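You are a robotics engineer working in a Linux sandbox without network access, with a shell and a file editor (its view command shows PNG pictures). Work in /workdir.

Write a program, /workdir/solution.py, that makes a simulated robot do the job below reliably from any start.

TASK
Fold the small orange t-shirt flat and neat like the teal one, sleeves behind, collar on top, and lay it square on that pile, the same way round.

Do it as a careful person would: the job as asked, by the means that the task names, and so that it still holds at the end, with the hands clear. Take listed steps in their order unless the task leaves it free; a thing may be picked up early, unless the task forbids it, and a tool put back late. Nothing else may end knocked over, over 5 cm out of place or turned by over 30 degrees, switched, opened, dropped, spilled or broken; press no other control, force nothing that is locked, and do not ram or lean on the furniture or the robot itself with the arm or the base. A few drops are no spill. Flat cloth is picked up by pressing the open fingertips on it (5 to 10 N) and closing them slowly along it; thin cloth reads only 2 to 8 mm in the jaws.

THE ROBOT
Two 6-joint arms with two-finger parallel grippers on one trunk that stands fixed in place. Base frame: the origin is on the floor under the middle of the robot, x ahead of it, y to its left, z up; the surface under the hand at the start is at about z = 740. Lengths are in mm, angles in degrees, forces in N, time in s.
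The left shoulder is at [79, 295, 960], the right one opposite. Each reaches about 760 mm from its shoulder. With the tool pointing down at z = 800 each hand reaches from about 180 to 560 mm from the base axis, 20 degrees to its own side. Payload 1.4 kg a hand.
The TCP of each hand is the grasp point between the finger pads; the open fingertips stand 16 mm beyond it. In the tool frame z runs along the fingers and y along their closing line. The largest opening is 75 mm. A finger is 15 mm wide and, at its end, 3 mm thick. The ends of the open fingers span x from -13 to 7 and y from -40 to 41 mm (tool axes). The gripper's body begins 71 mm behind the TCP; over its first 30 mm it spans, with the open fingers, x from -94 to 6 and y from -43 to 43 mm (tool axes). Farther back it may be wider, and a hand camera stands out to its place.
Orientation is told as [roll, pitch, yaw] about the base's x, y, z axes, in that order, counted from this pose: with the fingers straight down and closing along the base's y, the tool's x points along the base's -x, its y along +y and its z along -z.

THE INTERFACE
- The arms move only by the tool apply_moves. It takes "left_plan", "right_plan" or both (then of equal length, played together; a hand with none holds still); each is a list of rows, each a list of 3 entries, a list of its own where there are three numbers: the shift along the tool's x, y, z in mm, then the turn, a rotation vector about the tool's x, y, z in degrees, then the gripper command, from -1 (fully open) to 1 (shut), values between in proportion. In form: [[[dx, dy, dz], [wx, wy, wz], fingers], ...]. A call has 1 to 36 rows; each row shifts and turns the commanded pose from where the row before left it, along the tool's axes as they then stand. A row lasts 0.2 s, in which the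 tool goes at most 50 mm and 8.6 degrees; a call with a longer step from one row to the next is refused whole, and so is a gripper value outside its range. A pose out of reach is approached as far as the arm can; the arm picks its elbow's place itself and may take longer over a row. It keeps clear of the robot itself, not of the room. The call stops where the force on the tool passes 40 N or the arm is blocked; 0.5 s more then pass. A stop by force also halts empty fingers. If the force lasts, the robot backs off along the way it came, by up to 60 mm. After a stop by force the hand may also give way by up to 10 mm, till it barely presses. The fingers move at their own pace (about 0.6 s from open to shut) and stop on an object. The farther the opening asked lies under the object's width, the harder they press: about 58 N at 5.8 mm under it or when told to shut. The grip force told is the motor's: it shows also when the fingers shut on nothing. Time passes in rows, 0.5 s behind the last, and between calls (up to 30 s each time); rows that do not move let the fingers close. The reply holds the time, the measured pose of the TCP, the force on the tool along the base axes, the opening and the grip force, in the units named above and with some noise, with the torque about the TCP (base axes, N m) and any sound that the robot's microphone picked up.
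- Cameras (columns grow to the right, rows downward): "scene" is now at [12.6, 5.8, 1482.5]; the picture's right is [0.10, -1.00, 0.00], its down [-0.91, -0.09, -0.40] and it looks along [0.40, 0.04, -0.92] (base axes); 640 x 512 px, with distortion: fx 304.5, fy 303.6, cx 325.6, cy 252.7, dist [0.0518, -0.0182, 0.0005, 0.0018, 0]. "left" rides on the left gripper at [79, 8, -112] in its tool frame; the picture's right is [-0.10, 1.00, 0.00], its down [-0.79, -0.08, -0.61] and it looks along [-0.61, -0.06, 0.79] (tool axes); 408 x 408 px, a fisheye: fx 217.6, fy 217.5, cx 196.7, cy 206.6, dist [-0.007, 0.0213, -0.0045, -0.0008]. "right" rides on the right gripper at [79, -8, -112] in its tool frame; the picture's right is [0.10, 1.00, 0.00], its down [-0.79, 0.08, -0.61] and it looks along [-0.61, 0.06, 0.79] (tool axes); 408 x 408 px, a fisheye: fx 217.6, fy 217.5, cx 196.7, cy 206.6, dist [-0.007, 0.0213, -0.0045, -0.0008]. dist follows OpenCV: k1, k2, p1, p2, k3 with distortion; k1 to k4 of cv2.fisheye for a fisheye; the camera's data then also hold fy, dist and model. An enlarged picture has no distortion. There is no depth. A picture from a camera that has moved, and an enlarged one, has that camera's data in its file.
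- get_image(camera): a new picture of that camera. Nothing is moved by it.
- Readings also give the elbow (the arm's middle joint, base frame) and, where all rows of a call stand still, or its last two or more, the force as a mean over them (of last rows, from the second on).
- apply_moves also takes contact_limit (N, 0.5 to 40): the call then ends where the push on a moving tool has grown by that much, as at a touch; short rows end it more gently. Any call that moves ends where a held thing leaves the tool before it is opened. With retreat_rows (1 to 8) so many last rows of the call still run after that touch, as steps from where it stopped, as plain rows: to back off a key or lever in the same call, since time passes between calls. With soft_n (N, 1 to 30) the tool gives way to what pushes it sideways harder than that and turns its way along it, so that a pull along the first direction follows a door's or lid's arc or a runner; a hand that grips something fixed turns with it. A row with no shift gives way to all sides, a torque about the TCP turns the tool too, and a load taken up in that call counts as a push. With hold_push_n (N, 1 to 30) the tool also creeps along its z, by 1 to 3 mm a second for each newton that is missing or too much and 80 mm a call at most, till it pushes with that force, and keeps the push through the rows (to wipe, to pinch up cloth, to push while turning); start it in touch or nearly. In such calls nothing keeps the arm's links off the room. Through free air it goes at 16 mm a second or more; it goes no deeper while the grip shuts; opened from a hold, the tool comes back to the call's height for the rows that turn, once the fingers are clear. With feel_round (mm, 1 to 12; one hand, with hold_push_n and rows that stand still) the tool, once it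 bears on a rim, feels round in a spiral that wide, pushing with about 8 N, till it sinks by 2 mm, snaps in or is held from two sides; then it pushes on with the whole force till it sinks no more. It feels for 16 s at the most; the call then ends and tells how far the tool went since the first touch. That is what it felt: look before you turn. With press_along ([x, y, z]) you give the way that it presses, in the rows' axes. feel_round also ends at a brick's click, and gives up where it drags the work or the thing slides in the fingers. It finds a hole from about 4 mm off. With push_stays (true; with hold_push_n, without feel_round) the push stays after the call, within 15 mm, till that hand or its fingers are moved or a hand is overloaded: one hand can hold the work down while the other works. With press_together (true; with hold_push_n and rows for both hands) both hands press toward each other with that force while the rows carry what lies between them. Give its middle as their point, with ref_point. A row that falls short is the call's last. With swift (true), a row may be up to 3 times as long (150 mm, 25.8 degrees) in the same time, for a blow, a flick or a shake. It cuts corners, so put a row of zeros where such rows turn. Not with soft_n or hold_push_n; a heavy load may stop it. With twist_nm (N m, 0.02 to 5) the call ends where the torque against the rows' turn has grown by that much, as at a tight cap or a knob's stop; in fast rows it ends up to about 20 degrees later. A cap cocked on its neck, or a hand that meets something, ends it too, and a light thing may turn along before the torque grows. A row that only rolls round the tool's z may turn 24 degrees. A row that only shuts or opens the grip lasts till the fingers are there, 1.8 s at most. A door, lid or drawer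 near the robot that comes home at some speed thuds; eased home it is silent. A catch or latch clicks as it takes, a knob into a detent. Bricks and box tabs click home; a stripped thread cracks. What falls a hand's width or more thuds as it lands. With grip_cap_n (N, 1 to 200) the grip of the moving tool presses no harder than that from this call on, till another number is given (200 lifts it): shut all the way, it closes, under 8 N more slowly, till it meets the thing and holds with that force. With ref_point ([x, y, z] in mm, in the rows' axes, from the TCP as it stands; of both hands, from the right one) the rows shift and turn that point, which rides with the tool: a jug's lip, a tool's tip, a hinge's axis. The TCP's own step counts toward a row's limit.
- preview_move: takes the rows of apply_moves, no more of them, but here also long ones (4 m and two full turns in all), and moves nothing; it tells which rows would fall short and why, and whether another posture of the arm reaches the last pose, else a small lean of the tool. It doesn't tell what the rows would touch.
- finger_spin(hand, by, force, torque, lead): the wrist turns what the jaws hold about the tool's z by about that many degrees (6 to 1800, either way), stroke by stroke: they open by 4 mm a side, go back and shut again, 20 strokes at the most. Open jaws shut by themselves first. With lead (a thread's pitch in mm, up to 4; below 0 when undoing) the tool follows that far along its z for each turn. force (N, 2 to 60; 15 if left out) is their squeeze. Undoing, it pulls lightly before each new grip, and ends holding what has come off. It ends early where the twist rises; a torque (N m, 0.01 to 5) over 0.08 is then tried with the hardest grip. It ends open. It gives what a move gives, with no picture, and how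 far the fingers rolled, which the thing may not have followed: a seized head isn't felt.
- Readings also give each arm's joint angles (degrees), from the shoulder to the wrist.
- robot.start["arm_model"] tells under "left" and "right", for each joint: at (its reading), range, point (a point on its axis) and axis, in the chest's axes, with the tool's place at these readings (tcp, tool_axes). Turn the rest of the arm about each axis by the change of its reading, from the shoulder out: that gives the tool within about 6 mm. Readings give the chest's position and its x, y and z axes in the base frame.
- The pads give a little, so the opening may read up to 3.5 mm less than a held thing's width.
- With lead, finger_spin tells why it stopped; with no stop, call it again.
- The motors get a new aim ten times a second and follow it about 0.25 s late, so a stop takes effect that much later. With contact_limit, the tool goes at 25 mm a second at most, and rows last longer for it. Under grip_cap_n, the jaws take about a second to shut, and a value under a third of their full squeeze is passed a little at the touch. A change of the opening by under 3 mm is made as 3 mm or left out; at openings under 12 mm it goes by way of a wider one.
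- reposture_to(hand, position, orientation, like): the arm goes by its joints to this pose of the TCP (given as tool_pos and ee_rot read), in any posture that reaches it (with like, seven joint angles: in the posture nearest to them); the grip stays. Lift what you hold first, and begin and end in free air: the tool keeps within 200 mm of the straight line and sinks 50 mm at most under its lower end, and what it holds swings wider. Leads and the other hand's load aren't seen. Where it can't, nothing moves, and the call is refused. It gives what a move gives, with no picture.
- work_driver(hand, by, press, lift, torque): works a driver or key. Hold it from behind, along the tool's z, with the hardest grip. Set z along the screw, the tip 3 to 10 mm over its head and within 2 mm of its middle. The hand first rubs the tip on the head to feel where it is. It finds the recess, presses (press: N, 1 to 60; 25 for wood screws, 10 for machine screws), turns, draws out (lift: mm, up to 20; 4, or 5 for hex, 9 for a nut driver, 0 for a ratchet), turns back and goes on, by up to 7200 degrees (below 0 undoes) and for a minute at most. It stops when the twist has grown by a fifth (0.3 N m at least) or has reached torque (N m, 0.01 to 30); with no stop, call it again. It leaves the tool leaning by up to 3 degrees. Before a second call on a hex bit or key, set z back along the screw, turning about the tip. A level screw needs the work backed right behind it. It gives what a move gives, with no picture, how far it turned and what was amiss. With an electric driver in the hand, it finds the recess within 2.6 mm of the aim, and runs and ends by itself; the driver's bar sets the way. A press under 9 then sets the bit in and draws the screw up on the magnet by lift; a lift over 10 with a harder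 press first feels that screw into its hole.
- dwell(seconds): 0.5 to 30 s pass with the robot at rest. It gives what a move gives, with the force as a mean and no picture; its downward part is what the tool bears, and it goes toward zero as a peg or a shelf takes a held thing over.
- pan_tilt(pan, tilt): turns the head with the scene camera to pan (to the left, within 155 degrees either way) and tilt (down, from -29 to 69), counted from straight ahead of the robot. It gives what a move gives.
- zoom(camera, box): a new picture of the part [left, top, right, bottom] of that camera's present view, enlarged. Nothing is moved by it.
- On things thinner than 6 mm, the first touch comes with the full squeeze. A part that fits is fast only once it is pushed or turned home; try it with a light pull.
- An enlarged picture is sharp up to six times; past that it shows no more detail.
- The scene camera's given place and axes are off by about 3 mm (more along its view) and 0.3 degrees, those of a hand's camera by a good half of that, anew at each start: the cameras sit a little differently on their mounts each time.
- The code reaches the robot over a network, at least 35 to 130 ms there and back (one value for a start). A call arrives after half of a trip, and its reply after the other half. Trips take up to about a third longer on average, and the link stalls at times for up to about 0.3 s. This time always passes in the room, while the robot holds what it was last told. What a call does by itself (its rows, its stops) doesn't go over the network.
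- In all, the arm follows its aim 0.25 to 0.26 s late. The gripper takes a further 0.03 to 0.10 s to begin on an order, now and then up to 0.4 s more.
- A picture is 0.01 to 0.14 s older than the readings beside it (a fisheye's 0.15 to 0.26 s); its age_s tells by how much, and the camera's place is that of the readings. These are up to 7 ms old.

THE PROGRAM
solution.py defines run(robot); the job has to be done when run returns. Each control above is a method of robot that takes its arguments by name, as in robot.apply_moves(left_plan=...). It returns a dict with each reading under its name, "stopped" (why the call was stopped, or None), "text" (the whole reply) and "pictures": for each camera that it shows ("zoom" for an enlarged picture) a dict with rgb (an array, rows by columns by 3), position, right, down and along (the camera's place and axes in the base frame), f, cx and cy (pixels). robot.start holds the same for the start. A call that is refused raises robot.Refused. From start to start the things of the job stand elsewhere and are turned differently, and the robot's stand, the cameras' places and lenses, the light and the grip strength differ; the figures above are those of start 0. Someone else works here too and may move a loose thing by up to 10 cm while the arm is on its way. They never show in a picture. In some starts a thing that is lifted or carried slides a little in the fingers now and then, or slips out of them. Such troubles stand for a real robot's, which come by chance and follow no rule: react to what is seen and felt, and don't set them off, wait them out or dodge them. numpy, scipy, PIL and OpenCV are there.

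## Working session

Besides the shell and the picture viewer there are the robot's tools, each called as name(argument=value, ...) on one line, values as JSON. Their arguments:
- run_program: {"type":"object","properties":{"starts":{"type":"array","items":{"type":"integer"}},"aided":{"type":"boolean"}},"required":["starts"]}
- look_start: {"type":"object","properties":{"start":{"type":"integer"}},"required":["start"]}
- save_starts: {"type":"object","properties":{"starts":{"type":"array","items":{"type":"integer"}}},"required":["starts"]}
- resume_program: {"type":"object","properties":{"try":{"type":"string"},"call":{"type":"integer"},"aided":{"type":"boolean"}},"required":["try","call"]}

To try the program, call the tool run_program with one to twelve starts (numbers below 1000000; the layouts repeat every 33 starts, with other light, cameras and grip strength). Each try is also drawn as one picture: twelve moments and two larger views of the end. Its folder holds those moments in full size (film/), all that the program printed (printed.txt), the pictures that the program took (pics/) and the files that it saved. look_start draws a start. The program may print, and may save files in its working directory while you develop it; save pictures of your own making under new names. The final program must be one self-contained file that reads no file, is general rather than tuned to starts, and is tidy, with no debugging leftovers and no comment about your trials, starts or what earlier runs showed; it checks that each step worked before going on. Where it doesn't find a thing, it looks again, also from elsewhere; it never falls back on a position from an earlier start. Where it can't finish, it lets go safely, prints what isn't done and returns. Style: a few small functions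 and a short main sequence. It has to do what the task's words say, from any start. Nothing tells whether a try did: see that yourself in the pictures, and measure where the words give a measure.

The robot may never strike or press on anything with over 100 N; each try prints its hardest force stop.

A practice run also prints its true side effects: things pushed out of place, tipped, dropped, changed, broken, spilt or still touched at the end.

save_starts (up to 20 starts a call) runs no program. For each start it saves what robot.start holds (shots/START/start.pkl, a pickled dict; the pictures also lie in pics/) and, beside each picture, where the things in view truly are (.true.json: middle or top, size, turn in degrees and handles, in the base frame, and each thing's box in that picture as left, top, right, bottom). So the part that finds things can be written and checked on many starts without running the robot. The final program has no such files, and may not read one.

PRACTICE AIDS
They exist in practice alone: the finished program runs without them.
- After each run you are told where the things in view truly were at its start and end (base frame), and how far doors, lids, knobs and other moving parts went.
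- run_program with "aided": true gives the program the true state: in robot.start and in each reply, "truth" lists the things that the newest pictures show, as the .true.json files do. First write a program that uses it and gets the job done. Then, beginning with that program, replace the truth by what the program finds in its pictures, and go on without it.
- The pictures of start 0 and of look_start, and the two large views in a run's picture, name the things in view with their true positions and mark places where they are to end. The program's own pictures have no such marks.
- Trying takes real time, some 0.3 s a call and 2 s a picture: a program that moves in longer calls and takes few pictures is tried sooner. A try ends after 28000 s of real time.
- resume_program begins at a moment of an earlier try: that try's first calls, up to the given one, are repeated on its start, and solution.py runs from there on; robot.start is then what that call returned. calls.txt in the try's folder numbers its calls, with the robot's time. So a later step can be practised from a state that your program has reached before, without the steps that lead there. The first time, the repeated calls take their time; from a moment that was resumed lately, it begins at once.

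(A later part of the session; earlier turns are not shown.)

```bash
cd /workdir; cat dev/core.py
```

```text
from functools import partial
from itertools import product

import cv2
import numpy as np
from scipy.ndimage import binary_dilation, binary_erosion, binary_opening, distance_transform_edt
from scipy.optimize import least_squares
from scipy.spatial import cKDTree
from scipy.spatial.transform import Rotation

HANDS = ("left", "right")
SIDE = {"left": 1, "right": -1}
SHOULDER = {"left": np.array([60.0, 300.0, 960.0]), "right": np.array([60.0, -300.0, 960.0])}
TABLE = 740.0
UP = np.array([0.0, 0.0, 1.0])
DOWN = np.diag([-1.0, 1.0, -1.0])
TIP = 16.0
OPENING = 33.0

# Half of the shirt's outline: (distance from the hem, distance from the middle line).
PATTERN = [(0, 166), (263, 166), (247, 204), (337, 259), (400, 165), (440, 67), (450, 54), (439, 30), (435, 0)]
LENGTH = 450.0


class Trouble(Exception):
    """A step did not work and cannot be mended."""


# ---------------------------------------------------------------- geometry

def unit(deg):
    return np.array([np.cos(np.radians(deg)), np.sin(np.radians(deg)), 0.0])


def normed(vectors):
    return vectors / np.maximum(np.linalg.norm(vectors, axis=-1, keepdims=True), 1e-9)


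def heading(vec):
    return np.degrees(np.arctan2(vec[1], vec[0]))


def wrap(deg):
    return (deg + 180) % 360 - 180


def turn(axis, deg):
    return Rotation.from_rotvec(np.asarray(axis, float) * np.radians(deg)).as_matrix()


def tool(yaw, pitch=0.0, roll=0.0):
    """Tool axes; pitch points the fingers along the heading yaw, roll to the left of it."""
    return turn(UP, yaw) @ turn([1, 0, 0], roll) @ turn([0, 1, 0], -pitch) @ DOWN


class Frame:
    """Axes on the table: s runs toward a garment's collar, v to the left of that."""

    def __init__(self, origin, angle):
        self.origin, self.angle = np.array([origin[0], origin[1], TABLE]), angle
        self.s, self.v = unit(angle), unit(angle + 90)

    def at(self, s, v, z=0.0):
        return self.origin + np.multiply(s, self.s) + v * self.v + z * UP

    def local(self, points):
        d = np.asarray(points)[..., :2] - self.origin[:2]
        return np.stack([d @ self.s[:2], d @ self.v[:2]], -1)


def joints(hand, tip, axes):
    """Stretch (mm) of the arm and its joint angles for a fingertip pose."""
    x, z = axes[:, 0], axes[:, 2]
    wrist = tip - 182.4 * z - 43.7 * x - SHOULDER[hand]
    out, side = unit(heading(wrist)), unit(heading(wrist) + 90)
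    pitch = np.arctan2(z @ out, -z[2])
    r, h = wrist @ out - 20 - 74 * np.sin(pitch), wrist[2] + 74 * np.cos(pitch)
    bend = np.arccos(np.clip((r * r + h * h - 264.0 ** 2 - 252.3 ** 2) / (2 * 264.0 * 252.3), -1, 1))
    upper = np.arctan2(r, h) - np.arctan2(252.3 * np.sin(bend), 264.0 + 252.3 * np.cos(bend))
    elbow = bend + np.radians(13.8)
    rest = -out * np.cos(pitch) - UP * np.sin(pitch)
    spin = np.arctan2(np.cross(x, rest) @ z, rest @ x)
    return np.hypot(r, h), np.degrees([upper, elbow, np.pi - pitch - upper - elbow, np.arcsin(z @ side), spin])


def margin(hand, tip, axes):
    """How far a pose lies inside the arm's limits; negative when it is out of reach."""
    stretch, q = joints(hand, tip, axes)
    return min((510 - stretch) / 2, *(np.array([118, 172, 88, 88, 118]) - np.abs(q)))


def lean(hand, tip, axes, about=None):
    """The axes, leaned outward (about a given line, if any) and twisted as little as is needed to reach the point."""
    side = unit(heading(tip - SHOULDER[hand]) - 90)
    about = side if about is None else about * np.sign(about @ side)
    options = []
    for angle in range(0, 71, 2):
        leaned = turn(about, angle) @ axes
        spin = joints(hand, tip, leaned)[1][-1]
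        options.append(leaned @ turn(UP, spin - np.clip(spin, -112, 112)))
        if margin(hand, tip, options[-1]) >= 4:
            break
    return max(options, key=lambda o: margin(hand, tip, o))


# ---------------------------------------------------------------- seeing

def project(pic, points):
    d = np.asarray(points, float) - pic["position"]
    depth = np.maximum(d @ pic["along"], 1.0)
    x, y = d @ pic["right"] / depth, d @ pic["down"] / depth
    k = pic.get("dist")
    if pic.get("model") == "fisheye":
        r = np.hypot(x, y) + 1e-9
        t = np.arctan(r)
        scale = t * (1 + k[0] * t ** 2 + k[1] * t ** 4 + k[2] * t ** 6 + k[3] * t ** 8) / r
        x, y = x * scale, y * scale
    elif k is not None:
        r2 = np.minimum(x * x + y * y, 3.0)
        scale = 1 + k[0] * r2 + k[1] * r2 ** 2 + k[4] * r2 ** 3
        x, y = (x * scale + 2 * k[2] * x * y + k[3] * (r2 + 2 * x * x),
                y * scale + k[2] * (r2 + 2 * y * y) + 2 * k[3] * x * y)
    return np.stack([pic["f"] * x + pic["cx"], pic.get("fy", pic["f"]) * y + pic["cy"]], -1)


def sight_lines(pic, pixels):
    """Directions in which a hand's camera sees these pixels."""
    lens = np.array([[pic["f"], 0, pic["cx"]], [0, pic["fy"], pic["cy"]], [0, 0, 1.0]])
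    flat = cv2.fisheye.undistortPoints(pixels[None].astype(float), lens, np.array(pic["dist"], float))[0]
    return normed(flat @ np.array([pic["right"], pic["down"]]) + pic["along"])


def balanced(pic):
    """The picture, smoothed and freed of its colour cast."""
    rgb = cv2.GaussianBlur(pic["rgb"].astype(np.float32), (0, 0), 0.7)
    pale = rgb.min(2)
    return rgb * (200 / rgb[pale >= np.percentile(pale, 90)].mean(0))


def colours_at(pic, points):
    uv = project(pic, points).astype(np.float32)
    return cv2.remap(balanced(pic), uv[..., 0], uv[..., 1], cv2.INTER_LINEAR)


def top_view(pic, centre, half, height, step=1.0):
    """The picture as seen from above on a level plane; rows run along x, columns along y."""
    offsets = np.arange(-half, half + step / 2, step)
    x, y = np.meshgrid(centre[0] + offsets, centre[1] + offsets, indexing="ij")
    return colours_at(pic, np.dstack([x, y, np.full_like(x, TABLE + height)]))


def colour_mask(rgb, colour):
    r, g, b = np.moveaxis(rgb, -1, 0)
    if colour == "orange":
        return ((r - g) > 0.15 * (r + g) + 2) & ((r - b) > 0.25 * (r + b))
    return ((g - r) > 0.2 * (r + g) + 2) & (b > 0.7 * g)


def outline(pic, colour, centre, half, height, step=1.0):
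    """Outline (base x, y) of the largest patch of that colour, or None."""
    mask = colour_mask(top_view(pic, centre, half, height, step), colour).astype(np.uint8)
    mask = cv2.morphologyEx(mask, cv2.MORPH_OPEN, np.ones((3, 3), np.uint8))
    mask = cv2.morphologyEx(mask, cv2.MORPH_CLOSE, np.ones((5, 5), np.uint8))
    found = max(cv2.findContours(mask, cv2.RETR_EXTERNAL, cv2.CHAIN_APPROX_NONE)[0], key=cv2.contourArea, default=None)
    if found is None or cv2.contourArea(found) * step ** 2 < 3000:
        return None
    return found[:, 0, ::-1] * step - half + np.asarray(centre[:2], float)


def pattern(v_low=-300.0, v_high=300.0, s_low=0.0):
    """Points along the outline that the shirt has when it is folded at these lines."""
    half = np.array([(0, 0)] + PATTERN, float)
    corners = np.vstack([half, half[-2::-1] * [1, -1]])
    mask = np.zeros((480, 600), np.uint8)
    cv2.fillPoly(mask, [np.int32(corners[:, ::-1] + [300, 10])], 1)
    mask[:, :int(300 + v_low)] = mask[:, int(301 + v_high):] = mask[:int(10 + s_low)] = 0
    return cv2.findContours(mask, cv2.RETR_EXTERNAL, cv2.CHAIN_APPROX_NONE)[0][0][:, 0, ::-1] - [10.0, 300.0]


def fit(model, points, angles):
    """The frame that lays the model outline best on the points, and the mean gap left."""
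    tree, points, results = cKDTree(model), points[::3], []
    for angle in angles:
        frame = Frame(points.mean(0) - turn(UP, angle)[:2, :2] @ model.mean(0), angle)
        for _ in range(40):
            gap, nearest = tree.query(frame.local(points))
            weight = 1 / (1 + (gap / 8) ** 2)
            a, b = (p - np.average(p, 0, weight) for p in (model[nearest], points))
            angle = np.degrees(np.arctan2(weight @ (a[:, 0] * b[:, 1] - a[:, 1] * b[:, 0]), weight @ (a * b).sum(1)))
            frame = Frame(np.average(points - model[nearest] @ turn(UP, angle)[:2, :2].T, 0, weight), angle)
        results.append((frame, gap.mean()))
    return min(results, key=lambda r: r[1])


def edge(local, axis, sign, low, high):
    """Offset and slope of the outline's outermost side along that axis, between low and high on the other."""
    other = local[:, 1 - axis]
    spots = [x for x in np.arange(low, high + 1, 6.0) if np.any(np.abs(other - x) < 3)]
    if len(spots) < 4:
        raise Trouble("an edge of the cloth is not where it should be")
    reach = [sign * np.max(sign * local[np.abs(other - x) < 3, axis]) for x in spots]
    return np.poly1d(np.polyfit(spots, reach, 1))


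# ---------------------------------------------------------------- moving

class Arms:
    """Moves the fingertips through absolute poses and keeps track of what was commanded."""

    PARK = {"left": (np.array([270.0, 440.0, 980.0]), tool(25)), "right": (np.array([130.0, -600.0, 980.0]), tool(-70))}

    def __init__(self, robot):
        self.robot, self.reply = robot, robot.start
        self.aim = {h: self.pose(h) for h in HANDS}
        self.opening = {h: self.width(h) if self.width(h) > 30 or self.reply[h + "_gripper_force"] < 5 else 0.0 for h in HANDS}
        self.scene, self.seen, self.astray = None, {}, set()
        self.drift, self.drifts = np.zeros(2), {h: [] for h in HANDS}

    def pose(self, hand):
        axes = Rotation.from_euler("xyz", self.reply[hand + "_ee_rot"], degrees=True).as_matrix() @ DOWN
        return np.array(self.reply[hand + "_tool_pos"]) + TIP * axes[:, 2], axes

    def width(self, hand):
        return self.reply[hand + "_grip_width"]

    def rows(self, hand, count, tip, axes, opening=None):
        start, now = self.aim[hand]
        spin = Rotation.from_matrix(now.T @ axes).as_rotvec() / count
        self.opening[hand] = self.opening[hand] if opening is None else opening
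        grip, rows = float(np.clip(1 - self.opening[hand] / 37.5, -1, 1)), []
        for _ in range(count):
            then = now @ Rotation.from_rotvec(spin).as_matrix()
            shift = (tip - start) / count - TIP * (then[:, 2] - now[:, 2])
            rows.append([(now.T @ shift).tolist(), np.degrees(spin).tolist(), grip])
            now = then
        self.aim[hand] = (np.array(tip, float), axes)
        return rows

    def move(self, paths, step=45.0, **options):
        """paths: for each hand a list of (fingertip, axes[, opening]). False if the move was stopped."""
        plans, pace = {h: [] for h in paths}, 3 if options.get("swift") else 1
        for goals in zip(*paths.values()):
            count = 1
            for hand, (tip, axes, *_) in zip(paths, goals):
                swing = np.degrees(Rotation.from_matrix(self.aim[hand][1].T @ axes).magnitude())
                count = max(count, int(np.ceil(max(np.linalg.norm(tip - self.aim[hand][0]) / step, swing / 8.4) / pace)))
            for hand, goal in zip(paths, goals):
                plans[hand] += self.rows(hand, count, *goal)
        for i in range(0, max(map(len, plans.values())), 36):
            self.reply = self.robot.apply_moves(**{h + "_plan": p[i:i + 36] for h, p in plans.items()}, **options)
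            if self.reply["stopped"] or "out of reach" in self.reply["text"]:
                self.aim.update({h: self.pose(h) for h in paths})
                self.astray.update(paths)
                return False
        return True

    def shift(self, shifts, step=45.0, **options):
        return self.move({h: [(self.aim[h][0] + d, self.aim[h][1])] for h, d in shifts.items()}, step, **options)

    def draw(self, shifts, step, about=None):
        """Like shift, but the hands lean as far as the way asks for."""
        ends = {h: self.aim[h][0] + d for h, d in shifts.items()}
        return self.move({h: [(p, lean(h, p, self.aim[h][1], about))] for h, p in ends.items()}, step)

    def grip(self, hands, opening):
        """Opens or shuts the jaws and waits for them."""
        self.move({h: [(*self.aim[h], opening)] * (1 if opening else 2) for h in hands}, grip_cap_n=30)

    def holding(self, hands=HANDS, least=1.3):
        return min(self.width(h) for h in hands) > least

    def press(self, hands, firm):
        """Lowers the fingertips onto the work till the soft joints have given way by a set amount."""
        self.shift({h: UP * (TABLE - 2 - self.aim[h][0][2]) for h in hands}, step=12)
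        self.bear(hands, firm)
        self.bear(hands, firm)

    def bear(self, hands, firm):
        """Presses the hands down farther where they bear too lightly."""
        give = {h: firm * (2 + np.linalg.norm((self.aim[h][0] - SHOULDER[h])[:2]) / 25) for h in hands}
        more = {h: give[h] - (self.pose(h)[0][2] - self.aim[h][0][2]) for h in hands}
        if max(more.values()) >= 2:
            self.shift({h: -UP * max(more[h], 0) for h in hands}, step=12)

    def lift(self, hands, height):
        """Raises the fingertips that much above where they bear."""
        self.shift({h: UP * (self.pose(h)[0][2] + height - self.aim[h][0][2]) for h in hands})

    def leave(self, hands=HANDS, height=100.0):
        """Takes the hands straight up and out of the camera's view."""
        self.draw({h: UP * max(TABLE + height - self.aim[h][0][2], 1.0) for h in hands}, 30)
        self.swing({h: self.PARK[h] for h in hands})
        for hand in sorted(self.astray.intersection(hands)):
            tip, axes = self.aim[hand] = self.PARK[hand]
            angles = Rotation.from_matrix(axes @ DOWN).as_euler("xyz", degrees=True)
            self.reply = self.robot.reposture_to(hand=hand, position=list(tip - TIP * axes[:, 2]), orientation=list(angles))
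            self.astray.remove(hand)

    def swing(self, goals, opening=None):
        """Takes the hands through free air to the poses, each on a curve round its own shoulder."""
        paths = {}
        for hand, (tip, axes) in goals.items():
            (a, start), base = self.aim[hand], SHOULDER[hand]
            polar = np.array([[np.linalg.norm((p - base)[:2]), heading(p - base), p[2] - base[2]] for p in (a, tip)])
            spin = Rotation.from_matrix((turn(UP, -polar[0, 1]) @ start).T @ turn(UP, -polar[1, 1]) @ axes).as_rotvec()
            paths[hand] = []
            for t in (0.25, 0.5, 0.75, 1.0):
                r, bearing, z = polar[0] + t * (polar[1] - polar[0])
                p = base + r * unit(bearing) + z * UP
                o = turn(UP, bearing - polar[0, 1]) @ start @ Rotation.from_rotvec(t * spin).as_matrix()
                paths[hand].append((p, lean(hand, p, o), opening[hand] if isinstance(opening, dict) else opening))
        return self.move(paths)

    def approach(self, poses, opening, height):
        """Brings the fingertips from above to that height over the poses; False if stopped or if the work was moved."""
        if not self.swing({h: (p + 100 * UP, axes) for h, (p, axes) in poses.items()}, opening) or self.disturbed():
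            return False
        return self.move({h: [(p + height * UP, lean(h, p + height * UP, axes, axes[:, 1]))] for h, (p, axes) in poses.items()})

    def disturbed(self):
        """Whether a garment that was looked at since the last approach now shows well outside its place."""
        pic, half, step, strays = self.picture("scene"), 400, 4.0, 0
        while self.seen:
            colour, (points, height) = self.seen.popitem()
            now, before = (colour_mask(top_view(p, points.mean(0), half, height, step), colour) for p in (pic, self.scene))
            known = [np.int32(np.round((points - points.mean(0) + half) / step))[:, ::-1].copy()]
            away = step * distance_transform_edt(cv2.fillPoly(np.ones(now.shape, np.uint8), known, 0))
            strays += binary_opening(now & ~before & (away > 8) & (away < 60), np.ones((3, 3))).sum()
        return strays > 40

    def picture(self, camera):
        return self.robot.get_image(camera=camera)["pictures"][camera]

    def close_up(self, centre, half, height=0.0):
        self.scene = self.scene or self.picture("scene")
        uv = project(self.scene, [[centre[0] + i, centre[1] + j, TABLE + height] for i in (-half, half) for j in (-half, half)])
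        box = np.clip([uv.min(0), uv.max(0)], 0, np.array(self.scene["rgb"].shape[1::-1]) - 1)
        return self.robot.zoom(camera="scene", box=[int(x) for x in box.ravel()])["pictures"]["zoom"]


def find(arms, colour, height):
    """Outline of the garment of that colour, from a wide and a close look, shifted to where the hands have found things."""
    arms.drift = np.mean([np.mean(d, 0) if d else np.zeros(2) for d in arms.drifts.values()], 0)
    for pan in (None, 20, -35, -5):
        if pan is not None:
            arms.robot.pan_tilt(pan=pan, tilt=62)
        arms.scene = arms.picture("scene")
        rough = outline(arms.scene, colour, (500, -100), 750, height, step=4.0)
        if rough is not None:
            centre, half = (rough.max(0) + rough.min(0)) / 2, np.ceil(np.ptp(rough, axis=0).max() / 2 + 30)
            fine = outline(arms.close_up(centre, half, height), colour, centre, half, height)
            if fine is not None:
                arms.seen[colour] = (fine, height)
                return fine + arms.drift
    raise Trouble(f"the {colour} shirt is not in view")


def hand_error(pic, tip, points):
    """Shift and turn from the read to the true pose of a hand that stands on the flat shirt, or None.

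    They are those that lay the cloth's border in the hand's own picture best on its known outline."""
    rgb, block = balanced(pic), np.ones((3, 3))
    cloth = binary_opening(colour_mask(rgb, "orange"), block)
    hidden = binary_dilation(binary_opening(~cloth & (rgb.mean(2) < 75), block), block, iterations=4)
    border = np.argwhere(cloth & ~binary_erosion(cloth, block, border_value=1) & ~hidden)[::2, ::-1]
    if len(border) < 30:
        return None
    lines, model = sight_lines(pic, border), np.c_[points - tip[:2], np.zeros(len(points))]

    def gaps(error):
        tilt = Rotation.from_rotvec(error[2:], degrees=True)
        rays, known = tilt.apply(lines), normed(model - tilt.apply(pic["position"] - tip) - [*error[:2], 0])
        normals = normed(np.cross(np.roll(known, 4, 0), np.roll(known, -4, 0)))
        return pic["f"] * np.sum(rays * normals[cKDTree(known).query(rays)[1]], 1)

    def cost(error, scale):
        gap = gaps(error)
        return np.append(gap / (1 + (gap / scale) ** 2) ** 0.3, 0.3 * error[2:])

    error = np.zeros(5)
    for scale in (15, 5, 1.5):
        error = least_squares(cost, error, args=(scale,), max_nfev=20).x
    if np.mean(np.abs(gaps(error)) < 3) < 0.7 or np.linalg.norm(error[:2]) > 35:
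        return None
    return np.append(error[:2], 0), Rotation.from_rotvec(error[2:], degrees=True).as_matrix()


def cloth_end(pic, tip, line):
    """How far the cloth reaches along that line from between the fingertips, by the hand's own picture, or None."""
    along, up = np.meshgrid(np.arange(-16.0, 40), np.arange(-4.0, 8))
    seen = colours_at(pic, tip + along[..., None] * line - up[..., None] * np.asarray(pic["down"]))
    cloth = binary_opening(colour_mask(seen, "orange"), np.ones((2, 2)))
    return along[cloth].max() if cloth.any() else None
```

```bash
cd /workdir; cat dev/steps.py; cat dev/dbg.py
```

```text
# ---------------------------------------------------------------- pinching

def by_outline(arms, hand, spot, points):
    """What a hand on the flat shirt lacks to its spot, and the slope of its closing line."""
    tip, axes = arms.pose(hand)
    error = hand_error(arms.picture(hand), tip, points)
    if error is None:
        return spot - tip, 0.0
    arms.drifts[hand].append(arms.drift - error[0][:2])
    return spot - tip - error[0], (error[1] @ axes)[2, 1] if hand == "left" else 0.0


def by_edge(arms, hand, spot, outward, reach):
    """What a hand lacks along its closing line for the cloth to reach so far toward its outer finger."""
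    tip, axes = arms.pose(hand)
    line = axes[:, 1] * np.sign(axes[:, 1] @ outward[hand])
    seen = cloth_end(arms.picture(hand), tip, line)
    return line * ((spot - tip) @ line if seen is None else np.clip(seen - reach, -12, 12)), 0.0


def pinch(arms, poses, height, firm, guide):
    """Sets the open fingertips level on the cloth, as the guide corrects them, and pinches it up.

    Gives each hand's offset from its pose, or None if a hand holds nothing."""
    if not arms.approach(poses, OPENING, height + 15):
        return None
    aims = {h: (2 * p - arms.pose(h)[0], arms.aim[h][1]) for h, (p, _) in poses.items()}
    for last in (False, False, True):
        arms.move({h: [(np.append(p[:2], arms.aim[h][0][2]), axes)] for h, (p, axes) in aims.items()})
        arms.press(list(aims), firm)
        errors, aims = {h: guide(arms, h, poses[h][0]) for h in aims}, {}
        for hand, (miss, slope) in errors.items():
            tip, axes = arms.aim[hand]
            if not last and (np.linalg.norm(miss[:2]) > 3.5 or abs(slope) > 0.022):
                aims[hand] = (tip + miss, turn(np.cross(UP, axes[:, 1]), np.degrees(slope)) @ axes)
        if not aims:
            break
        arms.lift(aims, height)
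    offsets = {h: (arms.pose(h)[0] - p) * [1, 1, 0] for h, (p, _) in poses.items()}
    for hand in HANDS:
        arms.grip([hand], 0)
        if not arms.holding([hand]):
            break
    else:
        arms.lift(HANDS, 14)
    if arms.holding():
        return offsets
    arms.grip(HANDS, OPENING)


def progress(arms, paths):
    """Index of the point of the paths at which the hands stand."""
    return int(np.argmin([np.linalg.norm(p - arms.pose("left")[0]) for p, _ in paths["left"]]))


def follow(arms, paths, step=45.0):
    """Takes the pinched cloth along the paths, going on after a stop; False if it slipped from a hand."""
    if not arms.move(paths, step) and arms.reply["stopped"] and arms.holding(least=0.6):
        arms.move({h: path[progress(arms, paths):] for h, path in paths.items()}, step)
    return arms.holding(least=0.6)


# ---------------------------------------------------------------- folding

def half_width(s):
    """Half the width of the folded strip; it tapers, since the collar end spreads when it is turned over."""
    return np.interp(s, [0, LENGTH], [85, 81])


def slide(arms, frame, goal, spots, points, spread, low):
    """Presses both hands on the shirt and slides it from one frame to the other, keeping its outline beyond low."""
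    swing, middle = wrap(goal.angle - frame.angle), np.mean(spots, 0)
    start, end = frame.at(*middle), goal.at(*middle)
    shares = np.linspace(0, 1, int(max(abs(swing) / 7, np.linalg.norm(end - start) / 25, 2)) + 2)
    centres = [start + t * (end - start) for t in shares]
    for t, centre in zip(shares[1:], centres[1:]):
        centre[:2] = np.maximum(centre[:2], low - ((points - start[:2]) @ turn(UP, swing * t)[:2, :2].T).min(0))
    paths = {}
    for hand, spot in zip(HANDS, spots):
        arm = frame.at(*spot) - start
        tips = [c + turn(UP, swing * t) @ (arm + spread * min(4 * t, 1) * normed(arm)) for c, t in zip(centres, shares)]
        yaw = heading(tips[len(tips) // 2] - SHOULDER[hand]) - swing / 2
        paths[hand] = [(p, lean(hand, p, tool(yaw + swing * t))) for p, t in zip(tips, shares)]
    if arms.approach({h: path[0] for h, path in paths.items()}, 0, 35):
        arms.press(HANDS, 0.8)
        for i in range(1, len(shares), 4):
            arms.move({h: [(np.append(p[:2], arms.aim[h][0][2]), axes) for p, axes in paths[h][i:i + 4]] for h in HANDS})
            if i + 4 < len(shares):
                arms.bear(HANDS, 0.8)
        lag = {h: (arms.aim[h][0] - arms.pose(h)[0]) * [1, 1, 0] for h in HANDS}
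        arms.shift(lag, step=20)
        arms.shift({h: 30 * UP - lag[h] for h in HANDS}, step=20)
    arms.leave()


def survey(arms, model):
    """The frame and outline of the orange shirt, which must have the shape of the model."""
    points = find(arms, "orange", 3 if np.ptp(model[:, 1]) > 250 else 7)
    frame, gap = fit(model, points, range(0, 360, 30) if np.ptp(model[:, 1]) > 450 else range(-15, 136, 30))
    if gap > 13:
        raise Trouble("the shirt does not lie as it should for the next fold")
    return frame, points


def bring(arms, model, goal, spots, spread, low):
    """Slides the shirt till it lies at the goal, with the hands at these spots of it; gives its frame and outline."""
    for attempt in range(5):
        frame, points = survey(arms, model)
        swing = wrap(goal.angle - frame.angle)
        off = max(abs(swing) / 7, np.linalg.norm(frame.at(LENGTH / 2, 0) - goal.at(LENGTH / 2, 0)) / 30)
        if off < (1 if attempt < 3 else 1.7):
            return frame, points
        across = 140 * unit(90 - swing / 2 - frame.angle)[:2]
        slide(arms, frame, goal, spots or [(245, 0) + across, (245, 0) - across], points, spread, low)
    raise Trouble("the shirt could not be slid into place")


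def lay_over(arms, paths, wipes, about=None, mend=None):
    """Takes the pinched cloth along the paths and wipes it off the fingers; after an early slip lays it back.

    mend, if given, corrects the last stretch of the paths."""
    held = follow(arms, {h: path[:-4] if mend else path for h, path in paths.items()})
    if held and mend:
        follow(arms, mend({h: path[-5:] for h, path in paths.items()}))
    reached = progress(arms, paths)
    over = held or reached > len(paths["left"]) / 2
    if not held:
        arms.move({h: path[reached:] if over else path[reached::-1] for h, path in paths.items()})
    arms.grip(HANDS, 14 if over else OPENING)
    if over:
        arms.draw(wipes, 15, about)
    return over


def fold_side(arms, frame, points, side, attempt):
    """Folds one side over with its sleeve, a hand at the cuff and a hand at the hem."""
    local = frame.local(points)
    seam = side * edge(local, 1, side, 15, 90)(14)
    hem = edge(local, 0, -1, *sorted((side * 110, side * 155)))(side * 150)
    depth = np.max(side * local[:, 1]) - 5
    cuff = local[side * local[:, 1] > depth, 0]
    spots = {"left": ((cuff.min() + cuff.max()) / 2, depth), "right": (hem + 14, seam - HEM_INSET)}
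    poses, paths = {}, {}
    for hand, (s, v) in spots.items():
        line = half_width(s) + 6 if side > 0 else 2 * half_width(s) - edge(local, 1, 1, 20, 400)(s)
        start = frame.at(s, side * (v - OPENING / 2))
        end = frame.at(s, side * (2 * (line + 7) - v + OPENING), 18 if side < 0 and hand == "left" else 14)
        tips = [start + (end - start) * (1 - np.cos(a)) / 2 + UP * (0.7 * (v - OPENING - line) * np.sin(a) + 8 * (0 < a < 2))
                for a in np.linspace(0, np.pi, 13)]
        axes = max((tool(frame.angle + a) for a in (0, 180)), key=lambda o: min(margin(hand, p, o) for p in tips))
        poses[hand], *paths[hand] = [(p + 3 * axes[:, 0], axes) for p in tips]
    offsets = pinch(arms, poses, 16, 1.1 + 0.12 * attempt, partial(by_outline, points=points))
    if offsets is None:
        return False
    paths = {h: [(p + offsets[h], lean(h, p + offsets[h], axes, frame.s)) for p, axes in paths[h]] for h in HANDS}
    return lay_over(arms, paths, {"left": -side * 60 * frame.v, "right": -side * 25 * frame.v}, frame.s)


def onto_hem(arms, frame, paths):
    """The rest of the paths, turned and shifted to lay the collar evenly on the hem half as that now lies."""
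    points = find(arms, "orange", 8)
    hem = edge(frame.local(points), 0, -1, -45, 45)
    swing = np.clip(-np.degrees(np.arctan(hem[1])), -20, 20)
    lower = Frame(frame.at(hem(0), 0), frame.angle + swing)
    local, spin = lower.local(points), turn(UP, swing)
    middle = np.mean([edge(local, 1, side, 10, 40)(25) for side in (1, -1)])
    now, end = (np.mean([path[i][0] for path in paths.values()], 0) for i in (0, -1))
    slack = np.clip(2 * (local[:, 0].max() - LOWER_HALF), -12, 25)
    goal = lower.at(lower.local(now)[0] + (end - now) @ frame.s - slack, np.clip(middle - 5, -25, 25), end[2] - TABLE)
    return {h: [(goal + spin @ (p - end), spin @ axes) for p, axes in path[1:]] for h, path in paths.items()}


def fold_collar(arms, frame, points, attempt):
    """Takes the strip by its shoulders and folds the collar half over onto the hem half.

    On the way it swings to the left, so that the sleeve hanging under it comes down inside the packet."""
    local = frame.local(points)
    line = (edge(local, 0, -1, -70, 70)(0) + LENGTH - 20) / 2
    poses, paths, wipes, outward = {}, {}, {}, {}
    for hand, side in SIDE.items():
        out = unit(side * 50)[:2]
        inner = np.array([LENGTH - 23, edge(local, 1, side, 330, 410)(415)]) - out * (OPENING + 1)
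        start, end = frame.at(*inner + out * OPENING / 2), frame.at(2 * line - inner[0] + SHORT, inner[1] + side * 8, 26)
        path = []
        for t in np.linspace(0, 1, 21):
            p = start + (end - start) * (1 - np.cos(np.pi * t)) / 2 + UP * 0.8 * (inner[0] - line) * np.sin(np.pi * t)
            p = p + frame.v * np.interp(t, [0, 0.45, 0.7, 1], [0, SKEW, SKEW, 0])
            yaw = frame.angle - side * np.interp(t, [0, 0.5, 1], [40, 90, 110])
            towards = frame.angle - side * np.interp(t, [0, 0.4], [40, 90])
            axes = turn(unit(towards - 90), 34) @ tool(yaw)
            axes = lean(hand, p, axes, None if t else axes[:, 1])
            path.append((p + 3 * axes[:, 0], axes))
        (tip, axes), *paths[hand] = path
        poses[hand] = (tip - 9 * frame.s + side * 3 * frame.v, axes)
        wipes[hand], outward[hand] = -40 * unit(frame.angle - side * 35), unit(frame.angle + side * 50)
    if pinch(arms, poses, 22, 0.9, partial(by_edge, outward=outward, reach=16 + 2 * attempt)) is None:
        return False
    return lay_over(arms, paths, wipes, mend=partial(onto_hem, arms, frame))


def fold(arms, name, how, **place):
    """Brings the shirt into place and makes a fold; looks and tries again where the cloth was not taken."""
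    for attempt in range(4):
        done = how(arms, *bring(arms, **place), attempt=attempt)
        arms.leave()
        if done:
            return
    raise Trouble(f"the {name} is not folded over")


def fold_shirt(arms):
    """Folds both sides onto the back and then the collar half onto the hem half, clear of the pile."""
    clear = find(arms, "teal", 36)[:, 1].max() + 30
    y, half = max(-175, clear + 20), half_width(LENGTH / 2)
    fold(arms, "first side", partial(fold_side, side=1),
         model=pattern(), goal=Frame((495, y), 90), spots=None, spread=4, low=(-np.inf, clear))
    fold(arms, "second side", partial(fold_side, side=-1),
         model=pattern(v_high=half), goal=Frame((330, y), 90), spots=[(340, 30), (70, 30)], spread=0, low=(-np.inf, clear))
    fold(arms, "collar half", fold_collar,
         model=pattern(-half, half), goal=Frame((226, 10), -2), spots=[(380, 0), (50, 0)], spread=2, low=(215, clear))


# ---------------------------------------------------------------- stacking

def rectangle(points, near=0.0):
    """Frame at the middle of a folded shirt, its s pointing roughly along the heading near, and its size."""
    frame = Frame(points.mean(0), near + (cv2.minAreaRect(points.astype(np.float32))[2] - near + 45) % 90 - 45)
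    left, right = (edge(frame.local(points), 1, side, -65, 75) for side in (1, -1))
    frame = Frame(frame.at(0, (left(0) + right(0)) / 2), frame.angle + np.degrees(np.arctan((left[1] + right[1]) / 2)))
    local = frame.local(points)
    return Frame(frame.at((local[:, 0].max() + local[:, 0].min()) / 2, 0), frame.angle), np.ptp(local, axis=0)


def cheapest(hand, tip, options):
    """Of these (cost, axes), the cheapest axes with which the hand reaches the point."""
    return min(options, key=lambda o: o[0] + 20 * max(0, 4 - margin(hand, tip, o[1])))[1]


def push_pose(tip, yaw):
    """Pose of the right hand, as upright as it can be, with the flat side of its fingers to a thing behind that heading."""
    options = [(abs(a) + 3 * abs(b), tool(yaw, a, b)) for a in range(-20, 21, 5) for b in range(-30, 31, 3)]
    return tip, cheapest("right", tip, options)


def push(arms, pile, goal):
    """Pushes the pile toward the goal, with both open fingers at the foot of one of its long sides."""
    most = abs(goal.origin[1] - pile.origin[1]) / 3
    swing = np.clip(goal.angle - pile.angle, -most, most)
    along, aside = Frame(pile.origin, pile.angle + swing / 2).local(goal.origin)
    way = np.sign(aside if abs(aside) > 15 else -400 - pile.origin[1])
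    along += 0.5 * way * swing - 5
    ahead = max(abs(aside), abs(aside) / 2 + (abs(along) > 30) * min(abs(along), 60), 1)
    across = -way * np.clip(1.3 * along, -0.6 * ahead, 0.6 * ahead)
    spot = np.clip(-(across * 95 + 95 ** 2 * np.radians(swing)) / ahead, -60, 60)
    midway, path = Frame(pile.origin, pile.angle + 90 * way + swing / 2), []
    for t, gap, z in [(0, 42, 13), (0, 16, 13)] + [(t, 0, 10) for t in np.linspace(0, 1, 7)] + [(1, 35, 22)]:
        frame = Frame(midway.at(t * ahead, t * across), pile.angle + 90 * way + t * swing)
        path.append(push_pose(frame.at(-95 - gap, spot, z), frame.angle + 180))
    opening = 11 / max(11 / 75, *(abs(axes[2, 1]) for _, axes in path))
    path = [(tip + UP * abs(axes[2, 1]) * opening / 4, axes) for tip, axes in path]
    if arms.approach({"right": path[0]}, opening, 25) and arms.move({"right": path[:2]}, step=10):
        sag = UP * np.clip((arms.aim["right"][0] - arms.pose("right")[0])[2], -12, 8)
        if arms.move({"right": [(path[2][0] + sag, path[2][1])]}, step=6):
            arms.move({"right": [(tip + sag, axes) for tip, axes in path[3:-1]]}, step=22)
        arms.draw({"right": path[-1][0] - path[-2][0]}, 15)
    arms.leave(["right"], 150)


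def spare(pile):
    """How far a pile lies inside the region where both hands can lay a shirt on it, clear of the packet."""
    stretch = np.linalg.norm((pile.at(95, 72) - SHOULDER["left"])[:2])
    twist = pile.angle - heading(pile.at(-125, -72) - SHOULDER["right"])
    return min(700 - stretch, 3 * (40 - twist), pile.origin[0] - 365, -105 - max(pile.at(s, 95)[1] for s in (-115, 115)))


def workplace(pile, pushes):
    """The place within that region to which the pile is pushed most easily, or None if it lies there."""
    def effort(work):
        along, aside = Frame(pile.origin, (pile.angle + work.angle) / 2).local(work.origin)
        swing, room = abs(work.angle - pile.angle), spare(work)
        hard = 20 * max(0, swing - abs(aside) / 4) + 10 * max(0, abs(along) - abs(aside) / 3)
        return abs(aside) + 4 * abs(along) + 2 * swing + hard + 15 * max(0, 22 - room) + 100 * max(0, 8 - room)

    if spare(pile) < -4 * pushes:
        places = product(range(360, 541, 10), range(-340, -199, 10), range(-16, 21, 4))
        return min((Frame((x, y), angle) for x, y, angle in places), key=effort)


def way_home(home, pile, pushes):
    """Where to push the pile so that it lies at home again, or None if it does."""
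    if np.linalg.norm(pile.origin - home.origin) > 26 + 3 * pushes or abs(pile.angle - home.angle) > 18:
        return Frame(home.origin, home.angle + 0.2 * (pile.angle - home.angle))


def move_pile(arms, colour, height, goal):
    """Pushes the pile, topped by the shirt of that colour, till goal asks for no more; gives that shirt's frame and size."""
    near = 0
    for pushes in range(7):
        frame, size = rectangle(find(arms, colour, height), near)
        place = goal(frame, pushes)
        if place is None:
            return frame, size
        push(arms, frame, place)
        near = place.angle
    raise Trouble("the pile could not be pushed into place")


def corner_pose(hand, tip, angle, inward):
    """Pose of a hand on a corner of the packet's fold: closing across the fold, leaning away from the other hand."""
    options = [(abs(a) + b + c, turn(unit(angle - 90), b) @ tool(angle - SIDE[hand] * (90 - c), inward + a))
               for a, b, c in product(range(-12, 13, 3), range(0, 31, 5), (0, 10, 20))]
    axes = cheapest(hand, tip, options)
    return tip + 3 * axes[:, 0], axes


def carry(arms, points, pile, length, attempt):
    """Takes the packet by the corners of its fold and draws it up onto the pile, its collar end trailing."""
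    box, size = rectangle(points)
    if size[0] > length + 50:
        raise Trouble("the shirt is not folded in half")
    local = box.local(points)
    crease = edge(local, 0, 1, -70, 70)
    left, right = edge(local, 1, 1, 30, 95)(95) - 22, edge(local, 1, -1, 30, 95)(95) + 15
    spots = {h: box.at(crease(v) - 15, v) for h, v in zip(HANDS, (left, right))}
    start = Frame((spots["left"] + spots["right"]) / 2, heading(spots["left"] - spots["right"]) - 90)
    end, span, high = Frame(pile.at(length / 2 - 14, 0), pile.angle), (left - right) / 2 + 3, 105

    def through(frame, way, leans):
        return follow(arms, {h: [corner_pose(h, frame.at(s, v + SIDE[h] * span, z), frame.angle, inward) for s, v, z in way]
                             for h, inward in zip(HANDS, leans)}, 20)

    poses = {h: corner_pose(h, spots[h], box.angle, inward) for h, inward in zip(HANDS, (38, 25))}
    if pinch(arms, poses, 26, 0.95, partial(by_edge, outward=dict.fromkeys(HANDS, box.s), reach=13 + 3 * attempt)) is None:
        return False
    s, v = end.local(start.at(-83, 0))
    up = [(-15, 0, 55), (-45, 0, 95), (-83, 0, high)]
    behind = [(min(s, 22 - length), min(v, span + 105), high), (min(s, -length), 0, high)]
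    onto = [(-160, 0, high), (-100, 0, high), (-35, 0, high), (-17, 0, 81), (-5, 0, 57), (0, 0, 58)]
    laid = through(start, up, (38, 25)) and through(end, behind, (48, 18)) and through(end, onto, (48, 18))
    if not laid:
        arms.draw({h: 70 * end.s + UP * (TABLE + 60 - arms.aim[h][0][2]) for h in HANDS}, 20)
    arms.grip(HANDS, 24)
    arms.draw({h: SIDE[h] * 35 * end.v + 12 * end.s + 12 * UP for h in HANDS}, 12)
    return laid


def check(arms, pile, size):
    """Measures the laid shirt against the one under it and tells what is amiss; gives its frame."""
    points = find(arms, "orange", 60)
    box, own = rectangle(points, pile.angle)
    local = pile.local(points)
    off = np.abs([local.min(0) + size / 2, local.max(0) - size / 2, own - size]).max()
    if off > 25:
        print(f"Not done: the shirt is on the pile, but its size or an edge is {off:.0f} mm off")
    return box


def stack(arms):
    """Pushes the pile into reach of both hands, lays the packet on it and pushes the pile back to where it was."""
    top = ("teal", 36)
    home = rectangle(find(arms, *top))[0]
    try:
        for attempt in range(4):
            pile, size = move_pile(arms, *top, workplace)
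            laid = carry(arms, find(arms, "orange", 14), pile, size[0], attempt)
            arms.leave(height=170)
            if laid:
                top, box = ("orange", 60), check(arms, pile, size)
                home = Frame(home.at(*pile.local(box.origin)), home.angle + np.clip(box.angle - pile.angle, -8, 8))
                return
        raise Trouble("the folded shirt is not on the pile")
    finally:
        move_pile(arms, *top, partial(way_home, home))


def run(robot):
    arms = Arms(robot)
    try:
        robot.pan_tilt(pan=-5, tilt=62)
        arms.leave(height=220)
        fold_shirt(arms)
        stack(arms)
    except (Trouble, robot.Refused) as trouble:
        print("Not done:", trouble)
        arms.grip(HANDS, OPENING)
        arms.leave()


# ---- development hooks
import time, builtins, re, os
HEM_INSET, LOWER_HALF, SHORT, SKEW, STAGE, STOP = 4, 208, 22, 35, 0, 0
_log = open("log.txt", "w")
def print(*a, **k):
    builtins.print(*a, file=_log, flush=True, **k)
_A = []
def DBG(tag):
    A = _A[0]; r = A.reply
    s = "%s t=%.0f/0" % (tag, r["t"])
    for h in HANDS:
        p, R = A.pose(h)
        if np.linalg.norm(p - A.PARK[h][0]) < 30: continue
        s += " | %s %s e%s F%s w%s" % (h[0], np.round(p).astype(int), np.round(p - A.aim[h][0]).astype(int), np.round(r[h + "_wrist_force"]).astype(int), r[h + "_grip_width"])
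    print(s)
def hook(name, owner=None):
    def put(new):
        old = getattr(owner, name) if owner else globals()[name]
        f = lambda *a, **k: new(old, *a, **k)
        setattr(owner, name, f) if owner else globals().update({name: f})
    return put
@hook("__init__", Arms)
def _(old, self, robot):
    old(self, robot); _A.append(self)
    v = VAR.get("run%d" % int(re.findall(r"(\d+)_start", os.getcwd())[-1]), VAR.get(int(re.findall(r"start(\d+)", os.getcwd())[-1]), {}))
    print(v); globals().update(v)
    if "drift" in v: self.drifts = {h: [np.array(v["drift"])] for h in HANDS}
@hook("fit")
def _(old, model, points, angles):
    frame, gap = old(model, points, angles); local = frame.local(points)
    try: e = "v+ %s v- %s" % (edge(local, 1, 1, 20, 240)((20, 240)).round(), edge(local, 1, -1, 20, 240)((20, 240)).round())
    except Trouble: e = ""
    print("frame", frame.origin[:2].round(), round(frame.angle, 1), "gap %.1f" % gap, e, "ext", local.min(0).round(), local.max(0).round())
    return frame, gap
@hook("pinch")
def _(old, arms, poses, height, firm, guide):
    def told(arms, h, spot):
        m, t = guide(arms, h, spot)
        DBG("pressed %s" % {h: m[:2].round().tolist() + [float(round(np.degrees(t), 1))]})
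        return m, t
    _W.clear(); r = old(arms, poses, height, firm, told)
    DBG("lifted %s" % arms.drift.round(1)) if r is not None else print("lifted failed w%s w%s" % tuple(_W[-2] if len(_W) > 1 else (-1, -1)))
    return r
_W = []
@hook("grip", Arms)
def _(old, self, hands, opening):
    if opening == 14: DBG("over")
    if opening == 24: DBG("down")
    old(self, hands, opening); _W.append([self.width(h) for h in HANDS])
@hook("onto_hem")
def _(old, arms, frame, paths):
    new = old(arms, frame, paths)
    a, b = (np.array([p[h][-1][0] for h in HANDS]) for p in (paths, new))
    print("trim", (frame.local(b.mean(0)) - frame.local(a.mean(0))).round(), "turn %.1f" % (heading(b[0] - b[1]) - heading(a[0] - a[1])))
    return new
@hook("push")
def _(old, arms, pile, goal):
    print("push", pile.origin[:2].round(), round(pile.angle, 1), "goal", goal.origin[:2].round(), round(goal.angle)); old(arms, pile, goal)
@hook("move_pile")
def _(old, arms, colour, *a):
    f, size = old(arms, colour, *a); print(colour, f.origin[:2].round(), round(f.angle, 1), size.round()); return f, size
@hook("carry")
def _(old, arms, points, *a):
    box, size = rectangle(points); print("packet", box.origin[:2].round(), round(box.angle, 1), size.round()); return old(arms, points, *a)
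@hook("check")
def _(old, arms, pile, size):
    box = old(arms, pile, size); points = arms.seen["orange"][0] + arms.drift; local = pile.local(points)
    print("LAID", pile.local(box.origin).round(), round(box.angle - pile.angle, 1), rectangle(points, pile.angle)[1].round(), local.min(0).round(), local.max(0).round())
    if SIDES: SIDEVIEW(arms, pile)
    return box
SIDES = 1
def SIDEVIEW(arms, pile):
    for tip, axes in ((pile.at(0, -215, 45), tool(pile.angle + 90 - 25, 48)), (pile.at(0, 215, 45), tool(pile.angle - 90 + 25, 48))):
        h = "right" if pile.local(tip)[1] < 0 else "left"
        arms.seen.clear()
        arms.swing({h: (tip + 120 * UP, axes)}, 75)
        arms.move({h: [(tip + 10 * UP, lean(h, tip + 10 * UP, axes))]})
        arms.picture(h)
        arms.leave([h], 200)
@hook("fold")
def _(old, arms, name, *a, **k):
    if STAGE <= ("first side", "second side", "collar half").index(name): old(arms, name, *a, **k)
@hook("stack")
def _(old, arms):
    print("packet", rectangle(find(arms, "orange", 14))[1].round()) if STOP else old(arms)
@hook("disturbed", Arms)
def _(old, self):
    r = old(self)
    if r: print("strays")
    return r
@hook("move", Arms)
def _(old, self, paths, *a, **k):
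    for h, path in paths.items():
        m = [margin(h, g[0], g[1]) for g in path]
        if min(m) < 0:
            g = path[int(np.argmin(m))]
            print("  !! margin", h, np.round(g[0]), np.round(joints(h, *g[:2])[0]), np.round(joints(h, *g[:2])[1]))
    ok = old(self, paths, *a, **k)
    if not ok:
        print("  stopped:", str(self.reply["stopped"])[:120], [l[:200] for l in self.reply["text"].split("\n") if "out of reach" in l]); DBG("  at")
    elif a[:1] in ((6,), (22,)) or k.get("step") in (6, 22): DBG("beside" if 6 in (a[:1] + (k.get("step"),)) else "pushed")
    return ok
```

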